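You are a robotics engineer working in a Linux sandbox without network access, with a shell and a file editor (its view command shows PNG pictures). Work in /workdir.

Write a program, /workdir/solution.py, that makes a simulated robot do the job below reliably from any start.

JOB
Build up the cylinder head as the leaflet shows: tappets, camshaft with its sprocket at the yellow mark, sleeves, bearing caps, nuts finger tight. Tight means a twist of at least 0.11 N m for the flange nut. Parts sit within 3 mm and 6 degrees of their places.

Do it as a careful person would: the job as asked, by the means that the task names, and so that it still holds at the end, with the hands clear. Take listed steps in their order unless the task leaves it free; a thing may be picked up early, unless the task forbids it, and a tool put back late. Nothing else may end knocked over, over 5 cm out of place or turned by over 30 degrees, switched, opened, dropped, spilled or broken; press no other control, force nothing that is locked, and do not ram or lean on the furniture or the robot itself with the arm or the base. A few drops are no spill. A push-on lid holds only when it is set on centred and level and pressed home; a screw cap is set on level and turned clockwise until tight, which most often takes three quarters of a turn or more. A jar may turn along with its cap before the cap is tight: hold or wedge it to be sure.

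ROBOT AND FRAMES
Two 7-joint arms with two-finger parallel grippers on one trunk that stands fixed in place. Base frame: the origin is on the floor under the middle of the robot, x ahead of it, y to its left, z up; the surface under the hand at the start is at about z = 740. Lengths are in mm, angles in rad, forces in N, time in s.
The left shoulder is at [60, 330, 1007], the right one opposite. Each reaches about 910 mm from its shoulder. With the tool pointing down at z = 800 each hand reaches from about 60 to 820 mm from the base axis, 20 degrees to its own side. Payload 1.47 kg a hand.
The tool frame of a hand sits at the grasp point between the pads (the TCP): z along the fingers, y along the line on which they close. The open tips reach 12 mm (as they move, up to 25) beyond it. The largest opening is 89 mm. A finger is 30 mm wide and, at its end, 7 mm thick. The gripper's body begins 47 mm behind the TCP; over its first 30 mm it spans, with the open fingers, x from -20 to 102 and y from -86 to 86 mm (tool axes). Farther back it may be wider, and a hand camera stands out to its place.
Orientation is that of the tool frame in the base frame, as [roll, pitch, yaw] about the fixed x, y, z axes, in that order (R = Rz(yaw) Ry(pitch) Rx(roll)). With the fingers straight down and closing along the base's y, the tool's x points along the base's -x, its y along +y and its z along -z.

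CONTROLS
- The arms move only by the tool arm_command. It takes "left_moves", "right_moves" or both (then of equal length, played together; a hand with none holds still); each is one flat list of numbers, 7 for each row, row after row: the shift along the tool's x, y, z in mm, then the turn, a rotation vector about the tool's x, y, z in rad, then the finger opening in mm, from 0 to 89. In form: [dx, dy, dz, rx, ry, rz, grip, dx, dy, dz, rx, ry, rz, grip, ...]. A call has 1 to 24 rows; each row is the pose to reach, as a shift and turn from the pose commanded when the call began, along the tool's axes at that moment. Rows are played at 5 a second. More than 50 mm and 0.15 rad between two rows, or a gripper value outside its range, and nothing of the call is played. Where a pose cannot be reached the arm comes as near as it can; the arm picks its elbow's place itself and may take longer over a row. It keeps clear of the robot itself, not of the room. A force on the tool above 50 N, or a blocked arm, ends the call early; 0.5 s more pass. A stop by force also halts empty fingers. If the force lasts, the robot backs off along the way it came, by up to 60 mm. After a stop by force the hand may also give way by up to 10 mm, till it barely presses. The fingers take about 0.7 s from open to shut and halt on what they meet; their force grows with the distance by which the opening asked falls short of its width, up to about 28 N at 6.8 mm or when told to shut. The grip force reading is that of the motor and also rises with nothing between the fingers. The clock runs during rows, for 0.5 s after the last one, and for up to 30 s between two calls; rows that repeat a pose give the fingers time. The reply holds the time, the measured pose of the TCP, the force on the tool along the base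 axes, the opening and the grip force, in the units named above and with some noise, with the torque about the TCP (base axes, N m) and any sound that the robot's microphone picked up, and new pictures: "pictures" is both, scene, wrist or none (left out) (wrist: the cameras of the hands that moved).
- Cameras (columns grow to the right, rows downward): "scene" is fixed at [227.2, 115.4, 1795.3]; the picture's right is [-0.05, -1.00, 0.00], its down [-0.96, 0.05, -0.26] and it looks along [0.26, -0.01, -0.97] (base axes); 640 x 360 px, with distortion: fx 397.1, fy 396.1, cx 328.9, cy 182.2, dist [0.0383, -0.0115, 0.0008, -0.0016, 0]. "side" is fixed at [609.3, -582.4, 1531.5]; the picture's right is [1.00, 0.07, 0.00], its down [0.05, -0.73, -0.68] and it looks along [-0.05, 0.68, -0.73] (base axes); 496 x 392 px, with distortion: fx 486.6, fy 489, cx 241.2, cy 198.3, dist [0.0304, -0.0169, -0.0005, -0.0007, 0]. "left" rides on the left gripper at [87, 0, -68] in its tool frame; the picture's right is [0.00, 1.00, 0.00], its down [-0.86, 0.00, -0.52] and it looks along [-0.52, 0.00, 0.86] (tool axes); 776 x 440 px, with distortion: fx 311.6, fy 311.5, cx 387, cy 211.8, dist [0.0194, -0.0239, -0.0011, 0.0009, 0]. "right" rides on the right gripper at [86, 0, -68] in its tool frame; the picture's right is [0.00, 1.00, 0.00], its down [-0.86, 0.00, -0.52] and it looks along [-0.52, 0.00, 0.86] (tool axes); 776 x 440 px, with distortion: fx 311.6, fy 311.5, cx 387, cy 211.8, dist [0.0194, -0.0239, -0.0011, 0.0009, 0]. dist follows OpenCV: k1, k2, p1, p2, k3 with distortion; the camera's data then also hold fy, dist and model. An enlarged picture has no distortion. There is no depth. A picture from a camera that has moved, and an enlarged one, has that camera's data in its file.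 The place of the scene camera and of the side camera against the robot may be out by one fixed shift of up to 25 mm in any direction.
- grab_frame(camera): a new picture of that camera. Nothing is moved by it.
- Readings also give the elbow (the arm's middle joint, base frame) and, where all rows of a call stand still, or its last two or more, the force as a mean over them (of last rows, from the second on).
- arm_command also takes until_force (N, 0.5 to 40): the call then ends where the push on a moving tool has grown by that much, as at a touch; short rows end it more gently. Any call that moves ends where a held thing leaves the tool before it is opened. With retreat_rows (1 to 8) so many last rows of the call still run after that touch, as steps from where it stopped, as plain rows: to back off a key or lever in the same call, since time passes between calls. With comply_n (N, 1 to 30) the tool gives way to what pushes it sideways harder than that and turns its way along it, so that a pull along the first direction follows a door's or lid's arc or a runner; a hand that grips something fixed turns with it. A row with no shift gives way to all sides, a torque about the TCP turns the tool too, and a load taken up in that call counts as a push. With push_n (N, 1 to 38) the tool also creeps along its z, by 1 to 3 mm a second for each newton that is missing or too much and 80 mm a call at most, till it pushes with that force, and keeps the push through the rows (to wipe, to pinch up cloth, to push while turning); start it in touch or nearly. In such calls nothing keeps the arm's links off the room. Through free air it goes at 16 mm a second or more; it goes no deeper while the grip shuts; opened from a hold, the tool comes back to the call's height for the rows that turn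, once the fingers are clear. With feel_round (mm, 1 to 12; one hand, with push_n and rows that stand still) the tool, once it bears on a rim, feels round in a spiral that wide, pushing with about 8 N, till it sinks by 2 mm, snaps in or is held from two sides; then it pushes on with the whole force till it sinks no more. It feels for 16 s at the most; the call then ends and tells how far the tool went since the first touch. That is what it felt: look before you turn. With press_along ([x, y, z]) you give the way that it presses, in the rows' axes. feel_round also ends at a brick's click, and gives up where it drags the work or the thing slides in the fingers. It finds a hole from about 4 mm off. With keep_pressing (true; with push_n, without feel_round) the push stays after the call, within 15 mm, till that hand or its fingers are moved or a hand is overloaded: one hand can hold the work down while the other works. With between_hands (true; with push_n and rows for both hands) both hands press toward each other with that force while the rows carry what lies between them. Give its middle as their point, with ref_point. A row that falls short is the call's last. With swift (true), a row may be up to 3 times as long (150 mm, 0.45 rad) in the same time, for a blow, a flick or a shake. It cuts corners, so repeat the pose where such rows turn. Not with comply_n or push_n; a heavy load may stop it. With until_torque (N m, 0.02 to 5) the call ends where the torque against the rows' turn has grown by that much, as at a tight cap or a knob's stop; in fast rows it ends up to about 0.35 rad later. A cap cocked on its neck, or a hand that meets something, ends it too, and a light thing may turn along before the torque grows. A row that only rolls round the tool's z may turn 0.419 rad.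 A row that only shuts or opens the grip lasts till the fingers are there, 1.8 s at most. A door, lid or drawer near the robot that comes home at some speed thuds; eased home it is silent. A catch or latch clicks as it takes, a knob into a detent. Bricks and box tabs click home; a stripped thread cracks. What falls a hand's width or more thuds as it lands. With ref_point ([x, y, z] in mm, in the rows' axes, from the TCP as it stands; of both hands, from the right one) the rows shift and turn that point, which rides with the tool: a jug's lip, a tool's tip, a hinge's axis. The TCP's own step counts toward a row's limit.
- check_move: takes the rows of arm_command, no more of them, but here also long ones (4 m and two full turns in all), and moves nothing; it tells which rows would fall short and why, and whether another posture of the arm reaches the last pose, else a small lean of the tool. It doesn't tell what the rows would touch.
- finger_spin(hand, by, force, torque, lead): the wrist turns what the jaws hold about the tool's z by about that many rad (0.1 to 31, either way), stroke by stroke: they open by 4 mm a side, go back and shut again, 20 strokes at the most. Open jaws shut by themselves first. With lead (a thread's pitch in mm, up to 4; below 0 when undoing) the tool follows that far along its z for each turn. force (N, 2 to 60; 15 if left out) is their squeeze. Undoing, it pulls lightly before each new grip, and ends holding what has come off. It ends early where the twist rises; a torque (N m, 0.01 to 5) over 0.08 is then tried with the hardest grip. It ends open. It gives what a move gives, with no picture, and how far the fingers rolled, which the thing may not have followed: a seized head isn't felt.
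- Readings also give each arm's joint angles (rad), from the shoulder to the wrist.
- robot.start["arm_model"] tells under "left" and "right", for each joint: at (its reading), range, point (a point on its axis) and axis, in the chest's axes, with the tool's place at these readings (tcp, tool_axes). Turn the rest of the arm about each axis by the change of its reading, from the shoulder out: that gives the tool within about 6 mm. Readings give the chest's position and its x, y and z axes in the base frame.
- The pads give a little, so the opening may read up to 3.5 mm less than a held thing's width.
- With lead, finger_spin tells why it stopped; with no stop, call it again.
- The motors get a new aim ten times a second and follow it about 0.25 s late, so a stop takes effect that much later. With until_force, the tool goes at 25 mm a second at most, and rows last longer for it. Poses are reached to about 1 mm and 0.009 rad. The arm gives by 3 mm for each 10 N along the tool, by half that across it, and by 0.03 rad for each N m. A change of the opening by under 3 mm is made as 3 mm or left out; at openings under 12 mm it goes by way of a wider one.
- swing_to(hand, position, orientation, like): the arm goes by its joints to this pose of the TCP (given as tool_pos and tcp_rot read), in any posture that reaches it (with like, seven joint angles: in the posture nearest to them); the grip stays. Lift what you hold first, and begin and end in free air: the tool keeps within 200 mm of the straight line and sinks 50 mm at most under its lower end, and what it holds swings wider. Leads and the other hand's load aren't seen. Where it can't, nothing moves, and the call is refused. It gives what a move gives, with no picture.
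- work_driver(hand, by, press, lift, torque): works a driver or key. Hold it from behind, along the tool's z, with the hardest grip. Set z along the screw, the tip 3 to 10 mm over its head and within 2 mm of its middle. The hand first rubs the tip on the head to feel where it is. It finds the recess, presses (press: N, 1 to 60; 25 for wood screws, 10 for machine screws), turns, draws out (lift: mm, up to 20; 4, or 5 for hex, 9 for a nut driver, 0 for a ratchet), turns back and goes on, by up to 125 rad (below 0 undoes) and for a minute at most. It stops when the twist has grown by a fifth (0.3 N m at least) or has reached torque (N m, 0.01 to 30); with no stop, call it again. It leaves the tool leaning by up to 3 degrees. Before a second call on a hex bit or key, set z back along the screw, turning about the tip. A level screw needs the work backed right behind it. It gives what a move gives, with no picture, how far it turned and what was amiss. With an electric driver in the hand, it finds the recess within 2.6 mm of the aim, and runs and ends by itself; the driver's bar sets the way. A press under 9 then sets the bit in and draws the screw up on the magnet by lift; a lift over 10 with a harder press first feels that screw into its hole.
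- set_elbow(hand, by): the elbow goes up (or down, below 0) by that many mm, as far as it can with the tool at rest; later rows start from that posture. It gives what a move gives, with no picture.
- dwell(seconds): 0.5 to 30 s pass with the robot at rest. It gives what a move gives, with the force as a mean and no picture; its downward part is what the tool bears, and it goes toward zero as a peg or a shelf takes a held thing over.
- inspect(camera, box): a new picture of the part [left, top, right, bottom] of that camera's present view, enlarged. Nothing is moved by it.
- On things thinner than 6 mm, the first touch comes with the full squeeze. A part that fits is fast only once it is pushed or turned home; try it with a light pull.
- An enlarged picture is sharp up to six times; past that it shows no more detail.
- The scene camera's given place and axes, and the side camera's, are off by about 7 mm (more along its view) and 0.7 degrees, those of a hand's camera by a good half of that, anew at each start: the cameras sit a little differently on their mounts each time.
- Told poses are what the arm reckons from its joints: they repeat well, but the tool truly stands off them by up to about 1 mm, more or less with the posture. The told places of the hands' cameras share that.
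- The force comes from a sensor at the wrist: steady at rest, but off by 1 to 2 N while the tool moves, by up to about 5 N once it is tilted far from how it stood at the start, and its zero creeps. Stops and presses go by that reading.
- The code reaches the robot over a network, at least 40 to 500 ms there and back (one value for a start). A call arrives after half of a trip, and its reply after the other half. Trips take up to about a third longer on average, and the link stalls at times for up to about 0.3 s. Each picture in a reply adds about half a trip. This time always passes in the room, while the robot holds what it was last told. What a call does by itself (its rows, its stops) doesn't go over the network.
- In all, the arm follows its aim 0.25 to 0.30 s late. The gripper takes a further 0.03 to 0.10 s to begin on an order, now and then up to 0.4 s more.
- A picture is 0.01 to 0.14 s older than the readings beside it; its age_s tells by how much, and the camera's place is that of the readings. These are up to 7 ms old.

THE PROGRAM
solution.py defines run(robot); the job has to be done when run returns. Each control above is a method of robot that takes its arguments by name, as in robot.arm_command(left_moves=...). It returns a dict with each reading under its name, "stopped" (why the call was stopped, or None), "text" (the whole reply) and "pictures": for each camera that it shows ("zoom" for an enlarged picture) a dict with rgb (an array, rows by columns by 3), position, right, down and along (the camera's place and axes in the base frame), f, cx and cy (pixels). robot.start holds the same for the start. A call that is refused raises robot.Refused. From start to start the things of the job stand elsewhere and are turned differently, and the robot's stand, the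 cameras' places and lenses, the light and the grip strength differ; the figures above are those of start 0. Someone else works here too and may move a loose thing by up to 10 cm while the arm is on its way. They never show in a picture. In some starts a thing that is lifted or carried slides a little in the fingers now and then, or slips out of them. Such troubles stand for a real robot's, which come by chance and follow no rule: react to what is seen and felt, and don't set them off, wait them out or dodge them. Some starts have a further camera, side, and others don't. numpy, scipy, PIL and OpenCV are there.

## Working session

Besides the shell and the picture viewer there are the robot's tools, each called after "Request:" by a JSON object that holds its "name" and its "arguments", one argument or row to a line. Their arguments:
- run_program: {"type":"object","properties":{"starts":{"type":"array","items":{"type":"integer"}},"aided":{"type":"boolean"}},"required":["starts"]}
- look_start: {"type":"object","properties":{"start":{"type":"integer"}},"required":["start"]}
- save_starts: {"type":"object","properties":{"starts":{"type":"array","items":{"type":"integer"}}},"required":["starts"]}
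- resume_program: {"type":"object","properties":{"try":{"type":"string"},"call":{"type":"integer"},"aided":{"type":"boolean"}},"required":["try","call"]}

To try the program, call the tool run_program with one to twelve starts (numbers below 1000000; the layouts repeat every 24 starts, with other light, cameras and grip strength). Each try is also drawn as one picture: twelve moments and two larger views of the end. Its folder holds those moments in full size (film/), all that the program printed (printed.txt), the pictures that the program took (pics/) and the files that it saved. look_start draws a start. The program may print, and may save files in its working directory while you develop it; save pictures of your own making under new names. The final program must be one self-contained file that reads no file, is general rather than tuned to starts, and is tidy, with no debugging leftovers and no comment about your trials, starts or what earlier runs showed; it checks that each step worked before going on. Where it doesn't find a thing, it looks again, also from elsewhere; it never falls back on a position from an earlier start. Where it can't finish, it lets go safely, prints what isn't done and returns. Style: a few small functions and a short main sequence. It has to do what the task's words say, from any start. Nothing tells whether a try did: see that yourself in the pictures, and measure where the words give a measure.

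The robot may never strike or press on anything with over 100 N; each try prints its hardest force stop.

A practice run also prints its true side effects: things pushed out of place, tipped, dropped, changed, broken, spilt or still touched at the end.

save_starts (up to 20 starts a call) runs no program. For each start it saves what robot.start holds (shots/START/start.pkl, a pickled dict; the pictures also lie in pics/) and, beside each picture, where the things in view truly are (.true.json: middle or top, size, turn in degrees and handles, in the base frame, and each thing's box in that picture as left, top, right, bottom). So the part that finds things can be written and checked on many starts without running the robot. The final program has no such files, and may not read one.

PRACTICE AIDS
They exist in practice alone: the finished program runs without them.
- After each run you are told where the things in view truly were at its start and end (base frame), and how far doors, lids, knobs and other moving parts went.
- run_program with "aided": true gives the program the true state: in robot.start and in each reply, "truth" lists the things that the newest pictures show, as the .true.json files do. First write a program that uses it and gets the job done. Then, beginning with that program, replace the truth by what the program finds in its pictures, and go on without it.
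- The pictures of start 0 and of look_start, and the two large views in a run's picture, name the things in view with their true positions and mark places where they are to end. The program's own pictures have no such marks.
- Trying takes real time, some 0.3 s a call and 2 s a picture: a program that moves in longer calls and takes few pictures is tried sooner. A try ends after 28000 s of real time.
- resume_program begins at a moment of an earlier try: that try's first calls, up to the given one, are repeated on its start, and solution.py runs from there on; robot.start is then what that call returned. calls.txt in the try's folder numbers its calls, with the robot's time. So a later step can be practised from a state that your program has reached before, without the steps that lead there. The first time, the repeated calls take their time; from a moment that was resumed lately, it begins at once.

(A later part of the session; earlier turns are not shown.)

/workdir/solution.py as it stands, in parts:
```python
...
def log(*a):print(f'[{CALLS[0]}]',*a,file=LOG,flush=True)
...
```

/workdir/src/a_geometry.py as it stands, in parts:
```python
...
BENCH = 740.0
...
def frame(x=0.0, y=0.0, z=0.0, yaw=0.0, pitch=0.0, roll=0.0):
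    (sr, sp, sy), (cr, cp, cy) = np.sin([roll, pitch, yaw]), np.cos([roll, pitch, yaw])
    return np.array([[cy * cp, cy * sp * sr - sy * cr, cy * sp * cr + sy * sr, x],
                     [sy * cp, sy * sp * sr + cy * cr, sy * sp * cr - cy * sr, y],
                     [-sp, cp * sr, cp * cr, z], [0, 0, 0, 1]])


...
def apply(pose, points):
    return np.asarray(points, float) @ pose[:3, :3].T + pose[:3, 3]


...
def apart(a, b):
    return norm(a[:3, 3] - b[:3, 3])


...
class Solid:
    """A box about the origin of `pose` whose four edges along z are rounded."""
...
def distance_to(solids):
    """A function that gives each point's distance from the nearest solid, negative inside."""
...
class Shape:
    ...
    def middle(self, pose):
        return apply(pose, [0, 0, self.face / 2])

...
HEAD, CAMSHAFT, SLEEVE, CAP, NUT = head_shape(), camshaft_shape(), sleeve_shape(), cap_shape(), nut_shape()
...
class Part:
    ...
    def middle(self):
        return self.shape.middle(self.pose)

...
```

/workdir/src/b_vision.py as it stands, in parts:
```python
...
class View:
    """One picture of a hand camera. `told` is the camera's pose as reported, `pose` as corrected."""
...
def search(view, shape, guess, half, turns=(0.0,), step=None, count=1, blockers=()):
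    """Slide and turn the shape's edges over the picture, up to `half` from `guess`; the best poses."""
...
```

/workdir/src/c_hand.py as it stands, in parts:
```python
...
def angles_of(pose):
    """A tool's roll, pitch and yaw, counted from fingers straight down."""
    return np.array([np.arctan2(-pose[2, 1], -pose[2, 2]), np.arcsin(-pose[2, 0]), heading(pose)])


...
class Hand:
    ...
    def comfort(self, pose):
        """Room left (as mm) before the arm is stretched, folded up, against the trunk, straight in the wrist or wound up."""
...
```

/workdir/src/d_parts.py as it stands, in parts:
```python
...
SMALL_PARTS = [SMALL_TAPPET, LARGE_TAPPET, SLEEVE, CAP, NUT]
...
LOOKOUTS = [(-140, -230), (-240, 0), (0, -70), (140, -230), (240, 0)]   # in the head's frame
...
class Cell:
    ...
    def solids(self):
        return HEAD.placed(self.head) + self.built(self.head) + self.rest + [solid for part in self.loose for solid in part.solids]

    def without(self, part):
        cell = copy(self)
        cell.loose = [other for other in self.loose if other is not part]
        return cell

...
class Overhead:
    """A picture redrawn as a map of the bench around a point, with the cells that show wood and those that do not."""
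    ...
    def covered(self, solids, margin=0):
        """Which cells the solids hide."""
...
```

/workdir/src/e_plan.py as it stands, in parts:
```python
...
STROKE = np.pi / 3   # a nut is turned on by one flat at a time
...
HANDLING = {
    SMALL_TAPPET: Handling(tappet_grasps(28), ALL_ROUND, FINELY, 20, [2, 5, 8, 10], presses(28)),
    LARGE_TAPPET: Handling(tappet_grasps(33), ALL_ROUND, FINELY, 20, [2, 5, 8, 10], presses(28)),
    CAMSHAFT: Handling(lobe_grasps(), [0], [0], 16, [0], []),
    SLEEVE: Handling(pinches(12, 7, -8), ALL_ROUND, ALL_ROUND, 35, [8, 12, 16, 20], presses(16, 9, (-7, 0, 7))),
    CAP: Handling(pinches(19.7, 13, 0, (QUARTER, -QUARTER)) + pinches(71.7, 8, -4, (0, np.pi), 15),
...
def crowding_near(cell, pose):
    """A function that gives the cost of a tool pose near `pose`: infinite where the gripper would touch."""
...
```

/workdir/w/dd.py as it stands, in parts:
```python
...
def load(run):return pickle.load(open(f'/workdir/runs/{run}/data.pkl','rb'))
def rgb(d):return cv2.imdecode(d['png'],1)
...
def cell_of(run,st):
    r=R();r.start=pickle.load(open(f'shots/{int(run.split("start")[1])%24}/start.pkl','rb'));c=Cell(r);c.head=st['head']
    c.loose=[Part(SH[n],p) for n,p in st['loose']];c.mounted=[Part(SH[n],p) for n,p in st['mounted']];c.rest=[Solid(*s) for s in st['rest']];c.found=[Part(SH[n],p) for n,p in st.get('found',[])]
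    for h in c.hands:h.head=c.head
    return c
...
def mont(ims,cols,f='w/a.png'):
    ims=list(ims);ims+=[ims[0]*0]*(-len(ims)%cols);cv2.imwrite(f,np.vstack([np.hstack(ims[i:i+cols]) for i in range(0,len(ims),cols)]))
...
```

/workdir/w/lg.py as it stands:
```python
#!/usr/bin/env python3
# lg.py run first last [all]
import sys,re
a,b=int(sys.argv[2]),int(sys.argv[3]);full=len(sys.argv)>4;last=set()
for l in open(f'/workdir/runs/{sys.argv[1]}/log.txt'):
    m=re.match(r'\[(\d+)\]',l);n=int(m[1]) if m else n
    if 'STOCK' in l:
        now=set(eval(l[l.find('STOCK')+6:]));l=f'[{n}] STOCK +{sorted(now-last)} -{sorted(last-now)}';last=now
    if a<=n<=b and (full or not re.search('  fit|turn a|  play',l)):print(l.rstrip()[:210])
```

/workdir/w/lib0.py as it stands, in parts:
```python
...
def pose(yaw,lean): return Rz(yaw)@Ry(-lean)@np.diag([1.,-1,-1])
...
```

```bash
cd /workdir; cp -r src bak/src_033; python3 w/lg.py 033_start40 20 62 | cut -c1-330; python3 w/lg.py 033_start40 200 430 | grep -v CHECK | cut -c1-200
```

```text
[23] CAL left [694.95 -72.41 739.68] -94.03 [ 4.57 -2.39 -5.   -0.11 -0.32 -0.07]
[34] STOCK +[('cam', 556, -62), ('lar', 449, -90), ('lar', 482, -150), ('sle', 563, 176), ('sle', 626, 189), ('sma', 432, -28), ('sma', 499, 68), ('sma', 500, 152)] -[]
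[37] STOCK +[('bea', 714, 163)] -[]
[45] STOCK +[('lar', 474, -287), ('nut', 603, -267), ('nut', 644, -281), ('nut', 694, -283)] -[]
[50] STOCK +[('nut', 566, -399)] -[('lar', 474, -287)]
[54] STOCK +[] -[]
[54] CHECKPOINT 0 call 54 t 141
[56] PICK small tappet right at [499.8   68.29] [-0. -8.  0.] -> [19.  0.] [-0. -8. 86.] drop 5 comfort 44 52 t 193
[58] STOCK +[] -[]
[202]     ident nut [501. 108. 736.] [-0.1 -0.3 -0.9] 0.46
[202]     ident nut [501. 109. 746.] [-0.  0.  1.] 0.81
[202]     ident nut [501. 109. 746.] [-0.  0.  1.] 0.81
[202]     ident nut [500. 109. 748.] [-0.3  0.1  1. ] 0.49
[202]     ident nut [501. 112. 748.] [-0.1  0.4 -0.9] 0.55
[202]     ident nut [501. 109. 737.] [ 0.  0. -1.] 0.54
[202] EXAMINE nut [500. 110. 746.] -> (array([501.3, 109.5, 745.9]), array([-0.01,  0.01,  1.  ])) 0.81 [] t 665
[204] PICK nut right at [ 644.96 -281.26] [ -0.  -0. -39.] -> [ -76. -235.] [-0. -0. 40.] drop 0 comfort 59 48 t 679
[206] STOCK +[('nut', 501, 109)] -[('nut', 694, -283)]
[212] SETDOWN [465.93  19.78 740.  ] hand [ 644.2 -281.2  789.7] 12.9 []
[217] AFTER []
[223]     ident nut [466.  18. 736.] [-0.1 -0.3 -0.9] 0.51
[223]     ident nut [466.  20. 746.] [-0. -0.  1.] 0.86
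[223]     ident nut [466.  19. 746.] [-0. -0.  1.] 0.87
[223]     ident nut [466.  22. 749.] [-0.1  0.4 -0.9] 0.51
[223] EXAMINE nut [466.  20. 746.] -> (array([466.2,  19.5, 745.8]), array([-0., -0.,  1.])) 0.87 [] t 741
[225] PICK camshaft right at [556.21 -62.63] [-8. -0. 86.] -> [-0.  0.] [-8. -0. 86.] drop 0 comfort 32 65 t 753
[227] STOCK +[('nut', 466, 19)] -[('nut', 644, -281)]
[238] home [ 0.19 -0.    0.46] tool axes [ 0.01  0.25 -0.43]
[238] INSERTED joints [ 0.18  0.74  0.28  1.34 -0.3   0.97 -0.96]
[241] SEATED 0.69
[245] STOCK +[] -[('cam', 556, -62)]
[247] STOCK +[] -[]
[251] STOCK +[] -[]
[255] STOCK +[] -[]
[259] STOCK +[] -[]
[261] PICK sleeve right at [563.69 176.29] [ -0. -15.  30.] -> [-50. -26.] [ -0. -15.  26.] drop 8 comfort 46 58 t 836
[263] STOCK +[] -[]
[273] home [ 0.23 -0.01  7.75] tool axes [ 2.13  0.12 -7.46]
[273] INSERTED joints [ 0.03  0.72  0.6   1.45 -0.52  0.86  0.3 ]
[293] PRESSED 1.8 right [ 0.  0. 26.]
[297] SEATED -0.27
[309] PRESSED -0.7 right [ 0.  0. 26.]
[313] SEATED -0.32
[315] PICK sleeve left at [626.44 189.81] [ -0. -25.  70.] -> [ 50. -26.] [ -0. -25. -14.] drop 8 comfort 58 49 t 940
[317] STOCK +[] -[('sle', 563, 176)]
[330] home [-0.17  0.02  8.22] tool axes [ 3.31 -0.01 -7.52]
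[330] INSERTED joints [ 0.21  0.98  0.82  1.19 -1.06  0.96  0.92]
[345] PRESSED -0.7 right [0. 0. 6.]
[349] SEATED -0.66
[369] STOCK +[] -[('sle', 626, 189)]
[371] STOCK +[] -[]
[373] STOCK +[] -[]
[377] STOCK +[] -[]
[380] STOCK +[] -[]
[382] PICK bearing cap left at [714.38 163.85] [ -0. -15.  36.] -> [-50.   0.] [ -0. -15.  -4.] drop 4 comfort 53 43 t 1076
[384] STOCK +[] -[]
[394] home [ 0.23 -0.05  3.59] tool axes [ 1.19  0.02 -3.4 ]
[394] INSERTED joints [ 0.25  0.85  0.48  1.16 -0.58  1.01  0.74]
[397] SEATED 0.4
[415] STOCK +[] -[('bea', 714, 163)]
[417] STOCK +[] -[]
[419] STOCK +[] -[]
[423] STOCK +[] -[]
[426] STOCK +[] -[]
[426] TROUBLE in choose no bearing cap was found where it can be taken
```

```bash
cd /workdir && python3 w/lg.py 033_start33 20 700 | grep "STOCK.*nut\|EXAM\|TROUBLE\|PICK nut" | cut -c1-230; echo; python3 w/lg.py 033_start44 135 182 all | grep -v "  fit" | cut -c1-200; tail -5 runs/033_start44/calls.txt
```

```text
[46] STOCK +[('lar', 531, -85), ('nut', 672, -134), ('nut', 688, -218), ('nut', 803, -217), ('nut', 817, -104)] -[]
[117] TROUBLE in insert the left arm was stopped in row 10 (left hand): the held thing left the tool; the commanded pose is now the measured one
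[123] EXAMINE large tappet [507.  33. 754.] -> None 0.00 [] t 387
[129] EXAMINE large tappet [517.  99. 750.] -> (array([515.1,  99.3, 756.5]), array([-0.56,  0.83,  0.  ])) 0.85 [] t 413
[150] EXAMINE large tappet [520.  47. 759.] -> (array([520.3,  55.1, 754.2]), array([0.01, 0.01, 1.  ])) 0.99 [] t 498
[207] PICK nut right at [ 672.26 -134.88] [-0. -8. 56.] -> [ -47. -193.] [-0. -8. 70.] drop 0 comfort 53 45 t 652
[225] EXAMINE nut [507. 106. 746.] -> (array([508.1, 107.2, 745.8]), array([-0.01,  0.  ,  1.  ])) 0.80 [] t 707
[229] STOCK +[('nut', 508, 107)] -[('nut', 672, -134)]
[360] PICK nut left at [508.17 107.2 ] [ -1. -15.  71.] -> [-50.  26.] [ -0. -15.  16.] drop 0 comfort 48 65 t 1030
[460] PICK nut right at [ 688.89 -218.45] [ -0. -25. -82.] -> [50. 26.] [ -0. -25.  56.] drop 0 comfort 70 31 t 1345
[462] STOCK +[] -[('nut', 508, 107)]
[560] PICK nut right at [ 803.45 -217.24] [ -0. -30. -31.] -> [-50. -26.] [ -0. -30.  66.] drop 0 comfort 34 49 t 1684
[562] STOCK +[] -[('nut', 688, -218)]
[657] TROUBLE in choose no nut was found where it can be taken

[135] STOCK +[] -[('sma', 252, 85)]
[138]   play <genexpr> l 10 err [-0.11  0.49  0.01] z 781.5 F [ 0.1 -0.2 -0.2] T [0.03 0.   0.02] gap 43.7
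[141]   play move l 24 err [-40.03 -20.51  -5.45] z 923.9 F [ 0.1 -0.4 -0.2] T [0.07 0.01 0.03] gap 0.0 stopped in row 21 (left hand): the held thing left the tool; the commanded
[141] TROUBLE in insert the left arm was stopped in row 21 (left hand): the held thing left the tool; the commanded pose is now the measured one
[141] SETDOWN [ 250.91 -106.89  740.  ] hand [420.6 -19.2 923.9] 0.0 []
[143] AFTER []
[147] EXAMINE large tappet [ 251. -107.  754.] -> None 0.00 [] t 550
[157]     ident large tappet [402. -26. 766.] [-1. -0. -0.] 0.47
[157]     ident large tappet [396. -21. 750.] [ 0.1 -0.3  0.9] 0.56
[157]     ident large tappet [396. -21. 760.] [ 0.2 -0.5  0.9] 0.47
[157]     ident large tappet [398. -26. 755.] [-0. -0.  1.] 0.88
[157]     ident large tappet [398. -27. 754.] [-0.  0.  1.] 0.99
[157]     ident large tappet [399. -31. 759.] [-0.1  0.4  0.9] 0.46
[157] EXAMINE large tappet [407. -31. 750.] -> (array([397.7, -27.5, 754.2]), array([-0.01,  0.01,  1.  ])) 0.99 [] t 590
[159] PICK large tappet left at [ 288.57 -288.48] [ -0.  -8. -70.] -> [-81.   0.] [ -0.  -8. -90.] drop 5 comfort 53 52 t 613
[161] STOCK +[('lar', 397, -27)] -[('lar', 250, -107)]
[164]   play settle l 2 err [-0.08  0.27 -0.24] z 806.2 F [ 0.4  0.  -0.5] T [0.01 0.04 0.02] gap 44.0
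[165]   play <genexpr> l 11 err [-0.38 -0.23 -0.04] z 781.4 F [ 0.2  0.1 -0.2] T [-0.02  0.01  0.01] gap 44.0
[173]   play <genexpr> l 8 err [ 0.32 -0.29  7.76] z 855.6 F [ 0.2  0.3 -1. ] T [0.   0.03 0.02] gap 32.8 stopped in row 7 (left hand): the force on the tool changed by as much as w
[174]   play feel_round l 2 err [  0.1   1.4 -13. ] z 842.6 F [ 0.4 -0.1 -0.4] T [0.   0.01 0.01] gap 32.8 stopped in row 2 (left hand): it sank and bears again, or is held from two
[174] home [ 0.42  1.11 -0.24] tool axes [-1.12 -0.43  0.1 ]
[175] INSERTED joints [-0.39  0.57  1.08  2.03 -0.54  0.8  -0.61]
[178] SEATED -0.1
[178] CHECKPOINT 4 call 178 t 670
[179] TROUBLE in mount the left arm refused: it found no way there; nothing moved
177 431.3 s arm_command
178 431.4 s inspect
179 439.6 s arm_command
180 440.7 s arm_command
181 441.7 s arm_command
```

```bash
cd /workdir && python3 w/lg.py 033_start37 325 383 all | cut -c1-200
```

```text
[325]   fit see_held bearing cap d [ 0.38 -0.28 -0.01  0.   -0.54 -0.09] score 0.75
[325]   fit see_held bearing cap d [ 0.7  -0.29 -0.39  0.02 -0.03 -0.09] score 0.81
[325]   fit see_held bearing cap d [-0.03  0.01  0.07  0.01 -0.13 -0.01] score 0.81
[326]   fit see_head head d [-0.12 -0.03 -0.05  0.03  0.01 -0.07] score 0.82
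[328]   play <genexpr> l 11 err [-0.51 -0.07  1.1 ] z 893.5 F [-1.4 -0.6  2.2] T [0.13 0.08 0.08] gap 20.0
[328] home [-0.51 -0.07  7.1 ] tool axes [ 2.02  0.05 -6.83]
[328] INSERTED joints [ 0.56  0.97 -0.01  0.89 -0.21  0.97  0.59]
[331]   fit see_head head d [ 0.3  -0.18  0.1   0.04  0.   -0.  ] score 0.82
[331]   fit see_seated bearing cap d [ 0.25 -0.26  1.04  0.86  0.44 -1.05] score 0.48
[331]   fit see_seated bearing cap d [ 0.62 -0.08  2.72  0.1   1.22  0.67] score 0.86
[331]   fit see_seated bearing cap d [ 0.62 -0.08 -1.26  0.11  1.22  0.66] score 0.87
[331]   fit see_seated bearing cap d [ 0.23  0.18 -1.12 -0.42  0.32  0.27] score 0.44
[331] SEATED 6.74
[335]   fit see_head head d [ 0.23  0.06 -0.2   0.    0.01 -0.  ] score 0.80
[337]   play settle r 2 err [ 0.69 -0.46 -1.38] z 921.2 F [ 0.  -1.1 -0.2] T [ 0.16 -0.01  0.04] gap 0.0
[338]   play <genexpr> r 7 err [-0.01  0.14 -0.88] z 905.7 F [ 0.  -0.5  0. ] T [0.07 0.   0.01] gap 0.0
[340]   play <genexpr> r 5 err [-0.01  0.24  8.62] z 905.2 F [-0.4 -0.8  0.6] T [0.08 0.   0.03] gap 0.0 stopped in row 4 (right hand): the force on the tool changed by as much as
[341]   play bear_down r 2 err [0.2 0.3 4. ] z 905.2 F [-1.2 -1.2  4. ] T [0.06 0.06 0.02] gap 0.0
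[342]   play bear_down r 2 err [0.4 0.7 8. ] z 905.2 F [-1.5 -0.8  7.7] T [0.07 0.08 0.02] gap 0.0
[343]   play bear_down r 2 err [ 0.57  0.7  11.8 ] z 905.0 F [-3.6 -1.8 11.8] T [0.04 0.16 0.01] gap 0.0
[344]   play bear_down r 2 err [ 1.38  1.15 15.8 ] z 905.0 F [-3.9 -1.7 15.9] T [0.05 0.2  0.02] gap 0.0
[345]   play bear_down r 2 err [ 2.15  1.48 19.8 ] z 905.0 F [-2.4 -1.2 19.4] T [0.03 0.21 0.04] gap 0.0
[346]   play bear_down r 2 err [ 2.65  1.67 21.86] z 905.0 F [-1.4 -0.3 21. ] T [0.05 0.19 0.03] gap 0.0
[347]   play bear_down r 2 err [ 3.    1.75 22.96] z 905.0 F [-1.7 -0.5 21.9] T [0.05 0.21 0.04] gap 0.0
[348]   play bear_down r 2 err [ 3.42  1.88 26.86] z 904.9 F [-4.1 -1.5 26.2] T [0.01 0.29 0.03] gap 0.0
[349]   play bear_down r 2 err [ 4.25  2.15 28.54] z 905.0 F [-1.9 -0.9 27. ] T [0.05 0.25 0.06] gap 0.0
[350]   play bear_down r 2 err [ 4.73  2.38 29.64] z 905.0 F [-2.4 -1.2 28.1] T [0.05 0.27 0.07] gap 0.0
[351]   play bear_down r 2 err [ 5.23  2.68 33.08] z 905.0 F [-1.8 -0.4 30.6] T [0.05 0.28 0.05] gap 0.0
[352]   play bear_down r 2 err [ 5.68  2.78 35.02] z 905.0 F [-1.7 -1.2 32.6] T [0.02 0.28 0.07] gap 0.0
[353]   play bear_down r 2 err [ 6.6   2.27 39.26] z 905.5 F [-1.5 -1.1  2.1] T [0.08 0.04 0.03] gap 0.0 stopped in row 2 (right hand): the arm was blocked; the commanded pose is n
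[353] PRESSED 7.9 right [  0. -15.  36.]
[354]   play press_home r 1 err [0.  0.1 0. ] z 905.5 F [-1.4 -1.4  2.1] T [0.07 0.02 0.02] gap 0.0
[357]   fit see_head head d [ 0.12  0.14 -0.16  0.01 -0.   -0.04] score 0.83
[357]   fit see_seated bearing cap d [-0.04  0.   -0.43 -0.07  0.04  0.07] score 0.32
[357]   fit see_seated bearing cap d [ 0.05 -0.01 -1.23  0.02 -0.03  0.02] score 0.32
[357]   fit see_seated bearing cap d [ 0.3   0.12 -0.72 -0.16  0.85  0.13] score 0.52
[357]   fit see_seated bearing cap d [ 0.22  0.17 -5.56 -0.34  0.8   0.58] score 0.46
[357] SEATED 7.28
[359]   fit see_head head d [ 0.37  0.25 -0.31  0.01  0.01  0.  ] score 0.81
[361]   play <genexpr> r 7 err [ 0.42  0.39 -0.77] z 905.7 F [ 0.  -0.8 -0.5] T [ 0.13 -0.01  0.04] gap 0.0
[363]   play <genexpr> r 5 err [0.42 0.49 8.73] z 905.2 F [-0.6 -0.8  0.4] T [0.07 0.   0.02] gap 0.0 stopped in row 5 (right hand): the force on the tool changed by as much as
[364]   play bear_down r 2 err [0.05 0.1  4.  ] z 905.2 F [ 0.  -0.4  3.8] T [0.11 0.02 0.03] gap 0.0
[365]   play bear_down r 2 err [-0.35  0.4   8.  ] z 905.2 F [-1.6 -1.1  8.1] T [0.1  0.09 0.02] gap 0.0
[366]   play bear_down r 2 err [ 0.05  0.68 12.  ] z 905.2 F [-3.6 -2.  12.4] T [0.05 0.18 0.02] gap 0.0
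[367]   play bear_down r 2 err [ 0.85  1.08 15.9 ] z 905.1 F [-3.4 -1.6 16.1] T [0.04 0.23 0.02] gap 0.0
[368]   play bear_down r 2 err [ 1.5   1.48 19.9 ] z 905.1 F [-2.5 -1.6 19.6] T [0.04 0.21 0.02] gap 0.0
[369]   play bear_down r 2 err [ 2.02  1.77 21.84] z 905.1 F [-3.3 -2.1 21.6] T [0.04 0.25 0.02] gap 0.0
[370]   play bear_down r 2 err [ 2.75  2.3  25.84] z 905.1 F [-3.4 -1.6 25. ] T [0.02 0.27 0.02] gap 0.0
[371]   play bear_down r 2 err [ 3.7   2.5  28.24] z 905.2 F [-2.4 -0.6 26.2] T [0.05 0.24 0.01] gap 0.0
[372]   play bear_down r 2 err [ 4.2   2.55 29.82] z 905.2 F [-0.4  0.  27.7] T [0.05 0.17 0.04] gap 0.0
[373]   play bear_down r 2 err [ 4.3   2.65 33.5 ] z 905.2 F [-3.8 -2.  31.2] T [-0.01  0.3   0.05] gap 0.0
[374]   play bear_down r 2 err [ 5.15  3.05 35.08] z 905.2 F [-3.4 -1.4 33. ] T [0.01 0.29 0.03] gap 0.0
[375]   play bear_down r 2 err [ 6.    2.9  38.78] z 905.4 F [-1.5 -0.8  2.2] T [0.06 0.05 0.01] gap 0.0 stopped in row 2 (right hand): the arm was blocked; the commanded pose is n
[375] PRESSED 7.9 right [  0. -15.  36.]
[376]   play press_home r 1 err [0.2 0.2 0. ] z 905.4 F [-1.5 -1.5  2.2] T [0.05 0.01 0.02] gap 0.0
[379]   fit see_head head d [ 0.2   0.12 -0.23  0.01  0.   -0.02] score 0.82
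[379]   fit see_seated bearing cap d [-0.07 -0.05 -0.44 -0.01 -0.22  0.08] score 0.35
[379]   fit see_seated bearing cap d [-0.04 -0.04 -0.71 -0.04 -0.08  0.01] score 0.37
[379]   fit see_seated bearing cap d [ 0.31  0.09 -1.02 -0.09  0.8  -0.16] score 0.54
[379]   fit see_seated bearing cap d [ 0.28  0.18 -4.86 -0.37  0.76  0.76] score 0.51
[379] SEATED 6.98
[379] TROUBLE in mount the bearing cap is not home
```

```bash
cd /workdir && ls runs/033_start37/v03[23]*jpg runs/033_start37/v037*jpg; python3 - <<'E'
import pickle,cv2,numpy as np
ims=[cv2.imdecode(pickle.load(open(f'/workdir/runs/033_start37/{n}.pkl','rb'))['png'],1)[:,:,::-1] for n in('v0326_see_head','v0331_see_seated','v0335_see_head','v0379_see_seated')]
cv2.imwrite('/tmp/a.jpg',np.vstack([np.hstack(ims[:2]),np.hstack(ims[2:])]))
E
python3 w/lg.py 033_start37 150 324 all | grep -i "camshaft\|cap" | cut -c1-170
```

```text
runs/033_start37/v0325_see_held.jpg
runs/033_start37/v0326_see_head.jpg
runs/033_start37/v0331_see_head.jpg
runs/033_start37/v0331_see_seated.jpg
runs/033_start37/v0335_see_head.jpg
runs/033_start37/v0379_see_head.jpg
[185] PICK camshaft right at [613.47   8.92] [-15.  -0.  87.] -> [0. 0.] [-15.  -0.  87.] drop 0 comfort 33 17 t 589
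[188]   fit see_loose camshaft d [ 0.33  0.7   0.    0.    0.   -0.2 ] score 0.64
[188]   fit see_loose camshaft d [ 0.35 -0.93  0.    0.    0.   -0.18] score 0.66
[195]   fit see_held camshaft d [-0.71  0.31 -0.03  0.    0.09 -0.01] score 0.60
[195]   fit see_held camshaft d [ 0.25  0.29 -0.8  -0.    0.04 -0.02] score 0.62
[195]   fit see_held camshaft d [-0.09  0.01 -0.01  0.    0.05 -0.01] score 0.63
[202]   fit see_seated camshaft d [ 0.27 -0.28  1.08 -0.09  0.71  0.32] score 0.63
[202]   fit see_seated camshaft d [ 0.2  -0.37 -2.34 -0.07  0.33  0.23] score 0.57
[202]   fit see_seated camshaft d [ 0.08 -0.15  0.57  0.02  0.2   0.36] score 0.21
[202]   fit see_seated camshaft d [ 0.05  0.11  0.54 -0.02  0.15 -0.36] score 0.24
[297] PICK bearing cap left at [768.07 220.23] [ -0. -15. -13.] -> [-50.   0.] [ -0. -15.  -3.] drop 4 comfort 43 35 t 836
[300]   fit see_loose bearing cap d [0.04 0.18 0.   0.   0.   0.02] score 0.85
[300]   fit see_loose bearing cap d [-0.39  0.18  0.    0.    0.    0.02] score 0.85
[300]   fit see_loose bearing cap d [ 0.07  0.18  0.    0.    0.   -0.01] score 0.52
[300]   fit see_loose bearing cap d [-0.34  0.18  0.    0.    0.   -0.  ] score 0.54
[307]   fit see_held bearing cap d [ 0.13 -0.55 -0.01 -0.02 -0.53  0.01] score 0.75
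[307]   fit see_held bearing cap d [ 0.65 -0.55 -0.69  0.02  0.29  0.03] score 0.80
[307]   fit see_held bearing cap d [-0.32 -0.03  0.47  0.   -0.6   0.  ] score 0.80
[313]   fit see_seated bearing cap d [ 0.23  0.04 -0.48  0.07  0.48  0.18] score 0.84
[313]   fit see_seated bearing cap d [ 0.21  0.07 -3.61 -0.06  0.47  0.16] score 0.77
[313]   fit see_seated bearing cap d [ 0.12 -0.01 -4.58 -0.14  0.31  0.39] score 0.41
[313]   fit see_seated bearing cap d [-0.11 -0.07 -1.72  0.11 -0.23 -0.98] score 0.26
[315] PICK bearing cap left at [728.75 273.57] [ -0. -20. -12.] -> [50.  0.] [ -0. -20.  -3.] drop 6 comfort 7 14 t 889
[318]   fit see_loose bearing cap d [0.04 0.08 0.   0.   0.   0.03] score 0.84
[318]   fit see_loose bearing cap d [ 0.05 -0.74  0.    0.    0.    0.03] score 0.86
[318]   fit see_loose bearing cap d [0.15 0.07 0.   0.   0.   0.03] score 0.56
[318]   fit see_loose bearing cap d [ 0.16 -0.76  0.    0.    0.    0.03] score 0.55Traceback (most recent call last):
  File "<stdin>", line 2, in <module>
FileNotFoundError: [Errno 2] No such file or directory: '/workdir/runs/033_start37/v0379_see_seated.pkl'
```

View /tmp/a.jpg

```text
The path /tmp/a.jpg does not exist. Please provide a valid path.
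```

```bash
cd /workdir && python3 - <<'E'
import pickle,cv2,numpy as np
ims=[cv2.imdecode(pickle.load(open(f'/workdir/runs/033_start37/{n}.pkl','rb'))['png'],1)[:,:,::-1] for n in('v0326_see_head','v0331_see_seated','v0335_see_head','v0379_see_head')]
cv2.imwrite('/tmp/a.jpg',np.vstack([np.hstack(ims[:2]),np.hstack(ims[2:])]))
E
```

```text
(no output)
```

View /tmp/a.jpg

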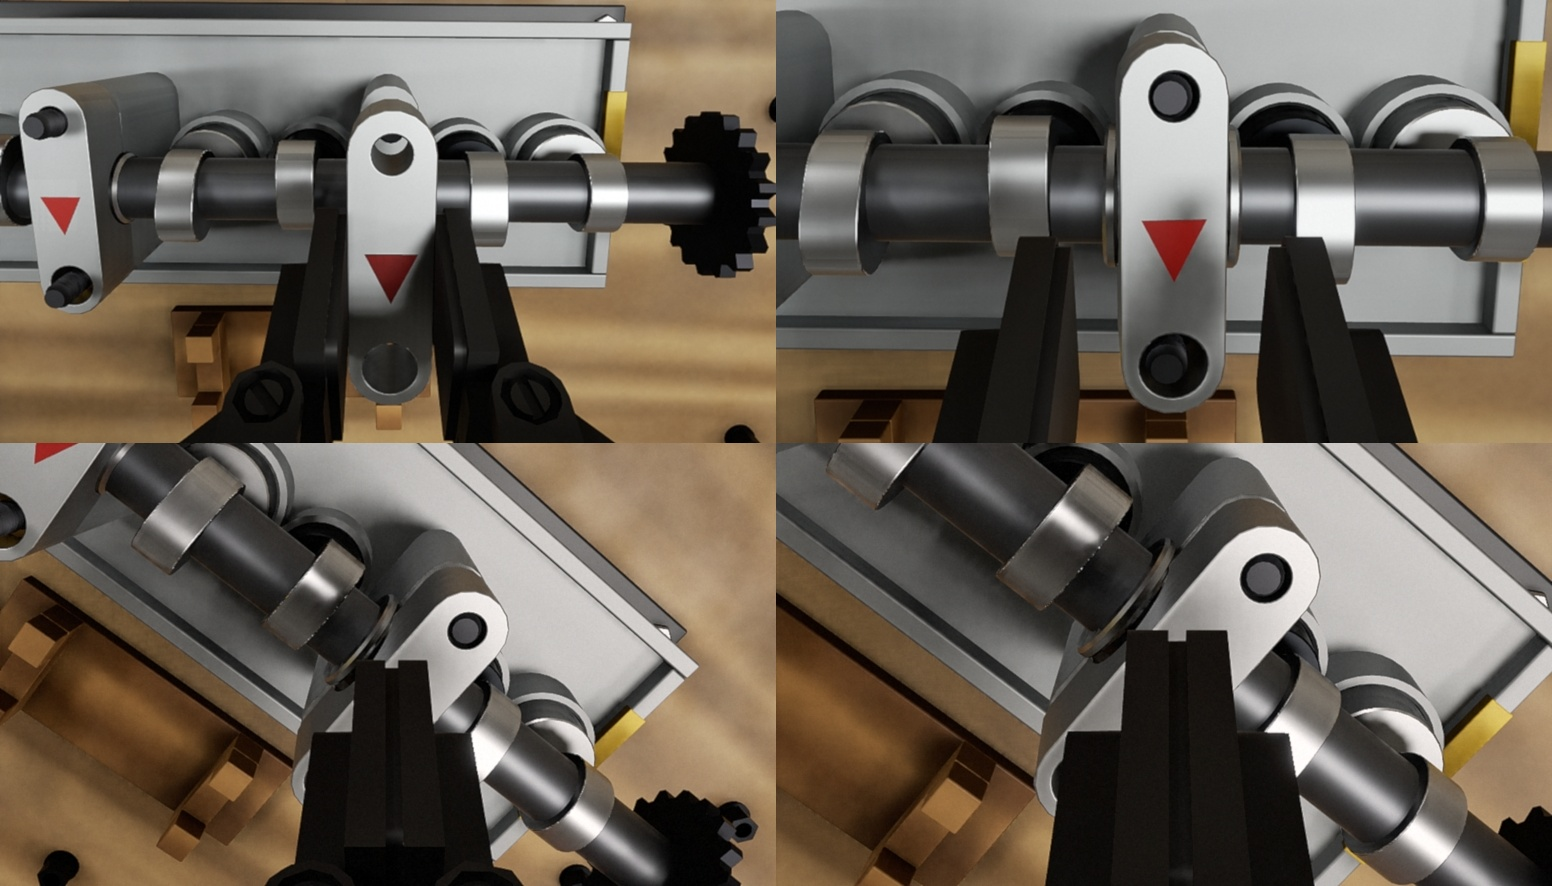

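```bash
cd /workdir && python3 - <<'E'
import glob,re
for f in sorted(glob.glob('/workdir/runs/0[23]*/log.txt')):
    on=0;out=[]
    for l in open(f):
        if 'PICK' in l:
            on='bearing' in l
            if on:out.append('|'+re.search(r'-> (\[[^\]]*\])',l)[1]+re.search(r'drop \d+',l)[0])
        if on and 'home [' in l:out.append('home'+re.search(r'home (\[[^\]]*\])',l)[1])
        if on and 'stopped' in l and 'play' in l and ('genexpr' in l or 'feel' in l):out.append(l.split()[2][:6]+re.search(r'err (\[[^\]]*\])',l)[1])
        if on and 'SEATED' in l:out.append('S'+l.split()[-1])
    if out:print(f[14:25],re.sub(r' +',' ',' '.join(out)))
E
python3 - <<'E'
import pickle,cv2,numpy as np,sys
sys.argv=['x'];exec(open('/workdir/w/s1.py').read())
d=pickle.load(open(f'/workdir/runs/033_start37/v0313_see_seated.pkl','rb'))
import glob
print([f[-22:] for f in sorted(glob.glob('/workdir/runs/033_start37/v0[23]*pkl'))])
E
```

```text
024_start14 |[-50. 0.]drop 4
024_start2/ |[-50. 0.]drop 4
024_start7/ |[-50. -0.]drop 4
026_start0/ |[-241. -60.]drop 16 <genex[ 0.04 -0. 14.21]
027_start14 |[-50. 0.]drop 4 <genex[ 0.61 -0.22 7.05] feel_r[ -0.1 -1.4 -11.1] home[ 0.51 -1.62 -0.05] S-0.51 |[50. 0.]drop 6 <genex[ 0.18 -0.66 20.49] feel_r[ -1.8 0.9 -25.5] home[-1.62 0.24 0.99] S0.16
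028_start20 |[-50. -0.]drop 4 <genex[ 0.26 -0.13 7.54] home[ 0.86 -0.03 0.34] S-0.03 |[50. 0.]drop 0 home[ 0.77 -0.57 0.79] S-0.19
028_start22 |[-50. 0.]drop 4 <genex[0.37 0.03 7.06] feel_r[ -1.4 -0.6 -11. ] home[-1.03 -0.57 0.06] S0.16 |[50. -0.]drop 6 home[ 0.16 0.09 10.94] home[-0.14 -0.56 10.94] <genex[-0.45 0.05 4.74] feel_r[-0.8 -0.5 -6.8] home[-1.25 -0.45 3.94] S-0.83
030_start12 |[-50. 0.]drop 6 |[-50. 0.]drop 6 home[-0.21 -0.13 5.92] S-0.26 |[50. 0.]drop 6 Sinf |[50. 0.]drop 6 <genex[ 0.26 0.7 22.34] feel_r[ -0.8 -1.3 -25.4] home[-0.54 -0.6 2.94] S0.2
030_start16 |[-50. 0.]drop 4 <genex[ 0.28 -0.28 7.16] feel_r[-1.7 0.2 0.2] home[-1.42 -0.08 11.36] <genex[-0.23 -0.23 6.93] feel_r[ 1.1 1.3 -10.7] home[0.87 1.07 0.23] S-0.36 |[-234. -147.]drop 0 <genex[-0.1 -0.31 8.1 ] |[50. 0.]drop 6 <genex[ 0.19 0.51 21.09] home[-1.01 0.81 0.89] S-0.1
030_start21 |[-50. 0.]drop 4 <genex[-0.05 -0.03 6.75] feel_r[ 0.5 -0.4 -10.6] home[ 0.45 -0.43 0.15] S-0.28 |[-193. -162.]drop 0 <genex[-0.12 0.39 7.8 ] |[50. 0.]drop 6 home[-0.67 0.04 5.53] S0.19
030_start22 |[-50. 0.]drop 4 <genex[ 0.53 -0.05 7.42] feel_r[ 0.1 -1. -10.8] home[ 0.63 -1.05 0.62] S-0.23 |[50. -0.]drop 6 <genex[-0.53 -0.14 5.73] feel_r[-0.1 -1. -5.1] home[-0.63 -1.14 6.63] S-0.76
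031_start0/ |[-214. -176.]drop 12 <genex[ 0.12 0.39 15.07] |[ 164. -196.]drop 12 <genex[-0.2 0.06 11.16] |[-206. -171.]drop 12 <genex[ 0.74 -0.12 17.77] |[-214. -176.]drop 0 <genex[ 0.35 -0.06 9.35] |[-218. -166.]drop 6 <genex[ 0.55 -0.13 11.98]
033_start33 |[-50. 0.]drop 4 home[0.08 0.45 3.57] S-0.26 |[50. 0.]drop 6 home[ 0.17 -0.23 5.79] S-0.51
033_start37 |[-50. 0.]drop 4 home[0.01 0.02 3.89] S-0.48 |[50. 0.]drop 6 home[-0.51 -0.07 7.1 ] S6.74 <genex[-0.01 0.24 8.62] S7.28 <genex[0.42 0.49 8.73] S6.98
033_start39 |[-50. -0.]drop 4 home[ 0.36 -0.54 3.48] S0.56 |[-175. -174.]drop 0 <genex[0.26 0.22 7.7 ] |[50. 0.]drop 6 home[0.64 0.6 5.36] S-0.54
033_start40 |[-50. 0.]drop 4 home[ 0.23 -0.05 3.59] S0.4
033_start41 |[-50. -0.]drop 4 home[ 0.26 -0.33 3.55] S-0.64 |[-198. -173.]drop 0 <genex[-0.64 -0.3 8.2 ] |[50. -0.]drop 6 <genex[ 0.13 0.34 20.99] feel_r[ -1.4 -0.5 -26.4] home[-1.27 -0.16 0.59] S0.2
033_start43 |[-50. 0.]drop 4 home[ 0.21 -0.27 4.02] S0.14 |[50. 0.]drop 6 home[0.25 0.05 5.98] S-0.37
033_start47 |[-50. -0.]drop 4 home[-0.23 0.17 3.38] S-0.2 |[50. -0.]drop 6 <genex[-0.21 0.3 4.93] feel_r[ 0.2 -1.4 -7.9] home[-0.01 -1.1 3.03] S-0.46
['t37/v0202_see_head.pkl', '37/v0221_see_loose.pkl', 't37/v0229_see_held.pkl', 't37/v0230_see_head.pkl', 't37/v0236_see_head.pkl', 't37/v0249_see_head.pkl', '7/v0249_see_seated.pkl', '37/v0254_see_loose.pkl', 't37/v0262_see_held.pkl', 't37/v0263_see_head.pkl', 't37/v0270_see_head.pkl', 't37/v0279_see_head.pkl', '7/v0279_see_seated.pkl', 't37/v0281_see_head.pkl', 't37/v0295_see_head.pkl', '7/v0295_see_seated.pkl', '37/v0300_see_loose.pkl', 't37/v0307_see_held.pkl', 't37/v0308_see_head.pkl', 't37/v0313_see_head.pkl', '7/v0313_see_seated.pkl', '37/v0318_see_loose.pkl', 't37/v0325_see_held.pkl', 't37/v0326_see_head.pkl', 't37/v0331_see_head.pkl',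 '7/v0331_see_seated.pkl', 't37/v0335_see_head.pkl', 't37/v0357_see_head.pkl', 't37/v0359_see_head.pkl', 't37/v0379_see_head.pkl']
```

```bash
cd /workdir && cat > w/cp.py <<'E'
import sys,os;os.chdir('/workdir')
exec(open('/workdir/w/dd.py').read())
np.set_printoptions(precision=2,suppress=True,linewidth=190)
def unpack(d):
    v=View(dict(d['pic'],rgb=cv2.imdecode(d['png'],1)),d['corr']);v.fingers=[Solid(*s) for s in d['fingers']];v.raw=cv2.imdecode(d['png'],1);return v
def cp(run,n):
    st=pickle.load(open(f'runs/{run}/cp{n:02d}.pkl','rb'));c=cell_of(run,st);c.views={k:unpack(d) for k,d in st['views'].items()};c.call=st['call'];return c
def seen(run):return pickle.load(open(f'runs/{run}/seen.pkl','rb'))
def ang(p):return np.degrees(angles_of(p)).round()
def desc(pl):return pl and f"{pl.part.shape.name} {pl.hand.side} {pl.start[:2,3].round()} {ang(pl.start@pl.grasp.pose)}>{ang(pl.goal@pl.grasp.pose)} goal {pl.goal[:3,3].round()} d{pl.drop}"
E
cat > /tmp/t.py <<'E'
exec(open('/workdir/w/cp.py').read())
c=cp('033_start33',14);print([(p.shape.name,p.middle.round(),apply(inv(c.head),p.middle).round()) for p in c.loose]);q=c.loose[0]
here=crowding_near(c.without(q),q.pose);h=c.hands[1]
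for g in HANDLING[NUT].grasps[5:]:
    print(ang(g.pose)[1],[(int(ang(q.pose@frame(yaw=t)@g.pose)[2]),int(h.comfort(q.pose@frame(yaw=t)@g.pose)),round(here(q.pose@frame(yaw=t)@g.pose,14,24),0)) for t in np.arange(6)*STROKE])
c=cp('033_start40',0);ims=[]
for k in LOOKOUTS[:2]:
    v=c.views[k];o=Overhead(v,v.eye,300);known=o.covered(c.solids(),6)
    ims+=[o.rgb[:,:,::-1].astype(np.uint8),np.dstack([known*255,o.wood*120,o.odd*255]).astype(np.uint8)]
mont([i.transpose(1,0,2)[::-1,::-1] for i in ims],4,'/tmp/a.png')
E
OMP_NUM_THREADS=1 python3 /tmp/t.py
```

```text
[('nut', array([ 818., -105.,  746.]), array([197.,  93.,   5.]))]
-20.0 [(14, 7, inf), (74, -30, np.float64(8.0)), (134, -114, np.float64(64.0)), (-166, -159, np.float64(3.0)), (-106, -120, inf), (-46, -36, inf)]
-25.0 [(14, 25, inf), (74, -21, np.float64(22.0)), (134, -127, np.float64(19.0)), (-166, -183, np.float64(10.0)), (-106, -134, inf), (-46, -28, inf)]
-30.0 [(14, 10, inf), (74, -13, np.float64(32.0)), (134, -139, np.float64(30.0)), (-166, -206, np.float64(19.0)), (-106, -148, inf), (-46, -22, inf)]
-35.0 [(14, -13, inf), (74, -7, np.float64(43.0)), (134, -153, np.float64(41.0)), (-166, -230, np.float64(30.0)), (-106, -162, inf), (-46, -16, inf)]
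-41.0 [(14, -42, inf), (74, 0, np.float64(58.0)), (134, -169, np.float64(53.0)), (-166, -258, np.float64(44.0)), (-106, -180, inf), (-46, -11, inf)]
```

View /tmp/a.png

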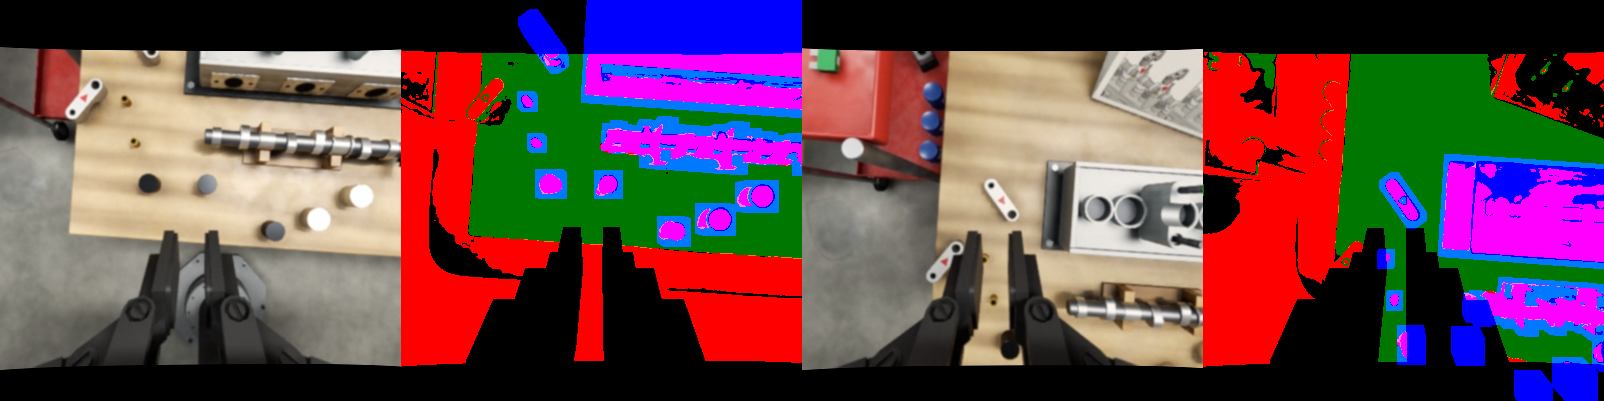

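```bash
cd /workdir && cat > /tmp/t.py <<'E'
exec(open('/workdir/w/cp.py').read())
from collections import Counter
for run in sys.argv[1:]:
    c=cp(run,0);out=[];t0=time.time();parts=[p for p in c.loose if p.shape is not CAMSHAFT]
    if run.endswith('40'):parts.append(Part(CAP,frame(624,247,740)))
    res={(k,s):search(v,s,frame(*v.eye[:2],BENCH),220,s.turns,1.0,25,v.fingers) for k,v in c.views.items() for s in SMALL_PARTS}
    for q in parts:
        d=c.without(q);ranks=[]
        for k,v in c.views.items():
            room=distance_to(d.solids()+v.fingers)
            L=[p for p in res[k,q.shape] if room(np.linspace(q.shape.middle(p),v.eye,40)[:-6]).min()>3]
            ranks+=[i for i,p in enumerate(L) if apart(p,q.pose)<12][:1]
        out.append(q.shape.name[:2]+''.join(map(lambda r:str(min(r,9)),ranks)))
    print(run,*out,'t%.0f'%(time.time()-t0))
E
export OMP_NUM_THREADS=1; (python3 /tmp/t.py 033_start{40,44,37,33} > /tmp/a.txt & python3 /tmp/t.py 033_start{39,41,43,47} > /tmp/b.txt; wait); cat /tmp/a.txt /tmp/b.txt
cat > solution.py <<'E'
import numpy as np
def run(robot):
    r=robot.dwell(seconds=.5);print(r['left_joint angles'],r['left_elbow'],r['left_tool_pos'],r['left_tcp_rot'])
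    s=-0.28
    for k in range(4):
        try:
            r=robot.swing_to(hand='left',position=[300,400,1120],orientation=[np.pi,0,0],like=[s,-.7,0,2.2,0,1.6,s]);print('ok',r['left_joint angles']);break
        except robot.Refused as e:print(e)
        r=robot.set_elbow(hand='left',by=100);print('elbow',r['left_joint angles'],r['left_elbow'])
E
```

```text
033_start40 la0 la00 sm00 sm00 sm00 sl31 sl1 be0 nu00 nu000 nu00 nu0 be00 t12
033_start44 la0 la00 sm0 sm0 be00 sm0 be0 sl00 nu1 la00 nu10 nu10 sl00 t15
033_start37 la00 sm050 sm0 sm00 sl00 be00 sl0 be00 nu0 la00 nu00 nu0 nu00 la00 t13
033_start33 la00 la00 sm000 sm0 sm0 sl00 be0 sl0 be0 nu00 nu0 nu00 nu00 la00 t13
033_start39 la00 sm0 sm00 sl00 sl00 be00 be0 la00 nu00 nu00 la00 nu00 nu00 sm0 t12
033_start41 la0 la00 sm00 sm0 sm00 sl0 sl0 be00 be0 la0 nu00 nu00 nu00 nu0 t12
033_start43 la0 la00 sm00 sm0 sl00 sm00 sl0 be0 la0 nu00 nu100 nu00 nu00 be00 t12
033_start47 la0 la00 sm1 sl000 sm00 sm0 sl00 be0 la0 nu00 nu000 nu00 be00 nu0 t13
```

Request:
{"name": "resume_program", "arguments": {
  "try": "033_start44",
  "call": 179
}}

```text
start 44: the program ran to its end; ended at 445 s after 2 calls; force stops 0; side effects: none; picture: runs/034_start44/film.png
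truly, at the start (base frame, mm): small tappet middle [287.0, 202.0, 754.0], turned -132.0 degrees; large tappet middle [251.0, -107.0, 754.0], turned -65.0 degrees; large tappet middle [273.0, -170.0, 754.0], turned -92.0 degrees; small tappet middle [253.0, 86.0, 754.0], turned -118.0 degrees; small tappet middle [286.0, 27.0, 754.0], turned 133.0 degrees; large tappet middle [289.0, -288.0, 754.0], turned -126.0 degrees; camshaft middle [353.0, -78.0, 774.0], turned -90.0 degrees; dowel sleeve middle [448.0, 248.0, 748.0], turned -2.0 degrees; bearing cap middle [427.0, 170.0, 750.0], turned 119.0 degrees; dowel sleeve middle [243.0, 144.0, 748.0], turned 42.0 degrees; bearing cap middle [540.0, 182.0, 750.0], turned -74.0 degrees; flange nut middle [287.0, -226.0, 746.0], turned 162.0 degrees; flange nut middle [596.0, -140.0, 746.0], turned -21.0 degrees; flange nut middle [389.0, -344.0, 746.0], turned -170.0 degrees; flange nut middle [590.0, -219.0, 746.0], turned 79.0 degrees; camshaft rest middle [352.0, -62.0, 757.0], turned -90.0 degrees
truly, at the end (base frame, mm): small tappet middle [287.0, 202.0, 754.0], turned -132.0 degrees; large tappet middle [398.0, -26.0, 754.0], turned -113.0 degrees; large tappet middle [484.0, -49.0, 815.0], turned -141.0 degrees; small tappet middle [485.0, -149.0, 815.0], turned -98.0 degrees; small tappet middle [484.0, -87.0, 815.0], turned 163.0 degrees; large tappet middle [484.0, 13.0, 815.0], turned -148.0 degrees; camshaft middle [353.0, -78.0, 774.0], turned -90.0 degrees; dowel sleeve middle [448.0, 248.0, 748.0], turned -2.0 degrees; bearing cap middle [427.0, 170.0, 750.0], turned 119.0 degrees; dowel sleeve middle [243.0, 144.0, 748.0], turned 42.0 degrees; bearing cap middle [540.0, 182.0, 750.0], turned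 -74.0 degrees; flange nut middle [287.0, -226.0, 746.0], turned 162.0 degrees; flange nut middle [596.0, -140.0, 746.0], turned -21.0 degrees; flange nut middle [389.0, -344.0, 746.0], turned -170.0 degrees; flange nut middle [590.0, -219.0, 746.0], turned 79.0 degrees; plug boot middle [289.0, -480.0, 749.0], turned 0.0 degrees
[-2.337, 0.988, 2.616, 2.189, -0.452, 1.845, 0.363] [-73.2, 506.8, 1206.1] [300.3, 400.1, 1119.1] [-3.14, 0.0, -0.002]
ok [-0.276, -0.742, -0.003, 2.222, -0.003, 1.663, -0.278]
```

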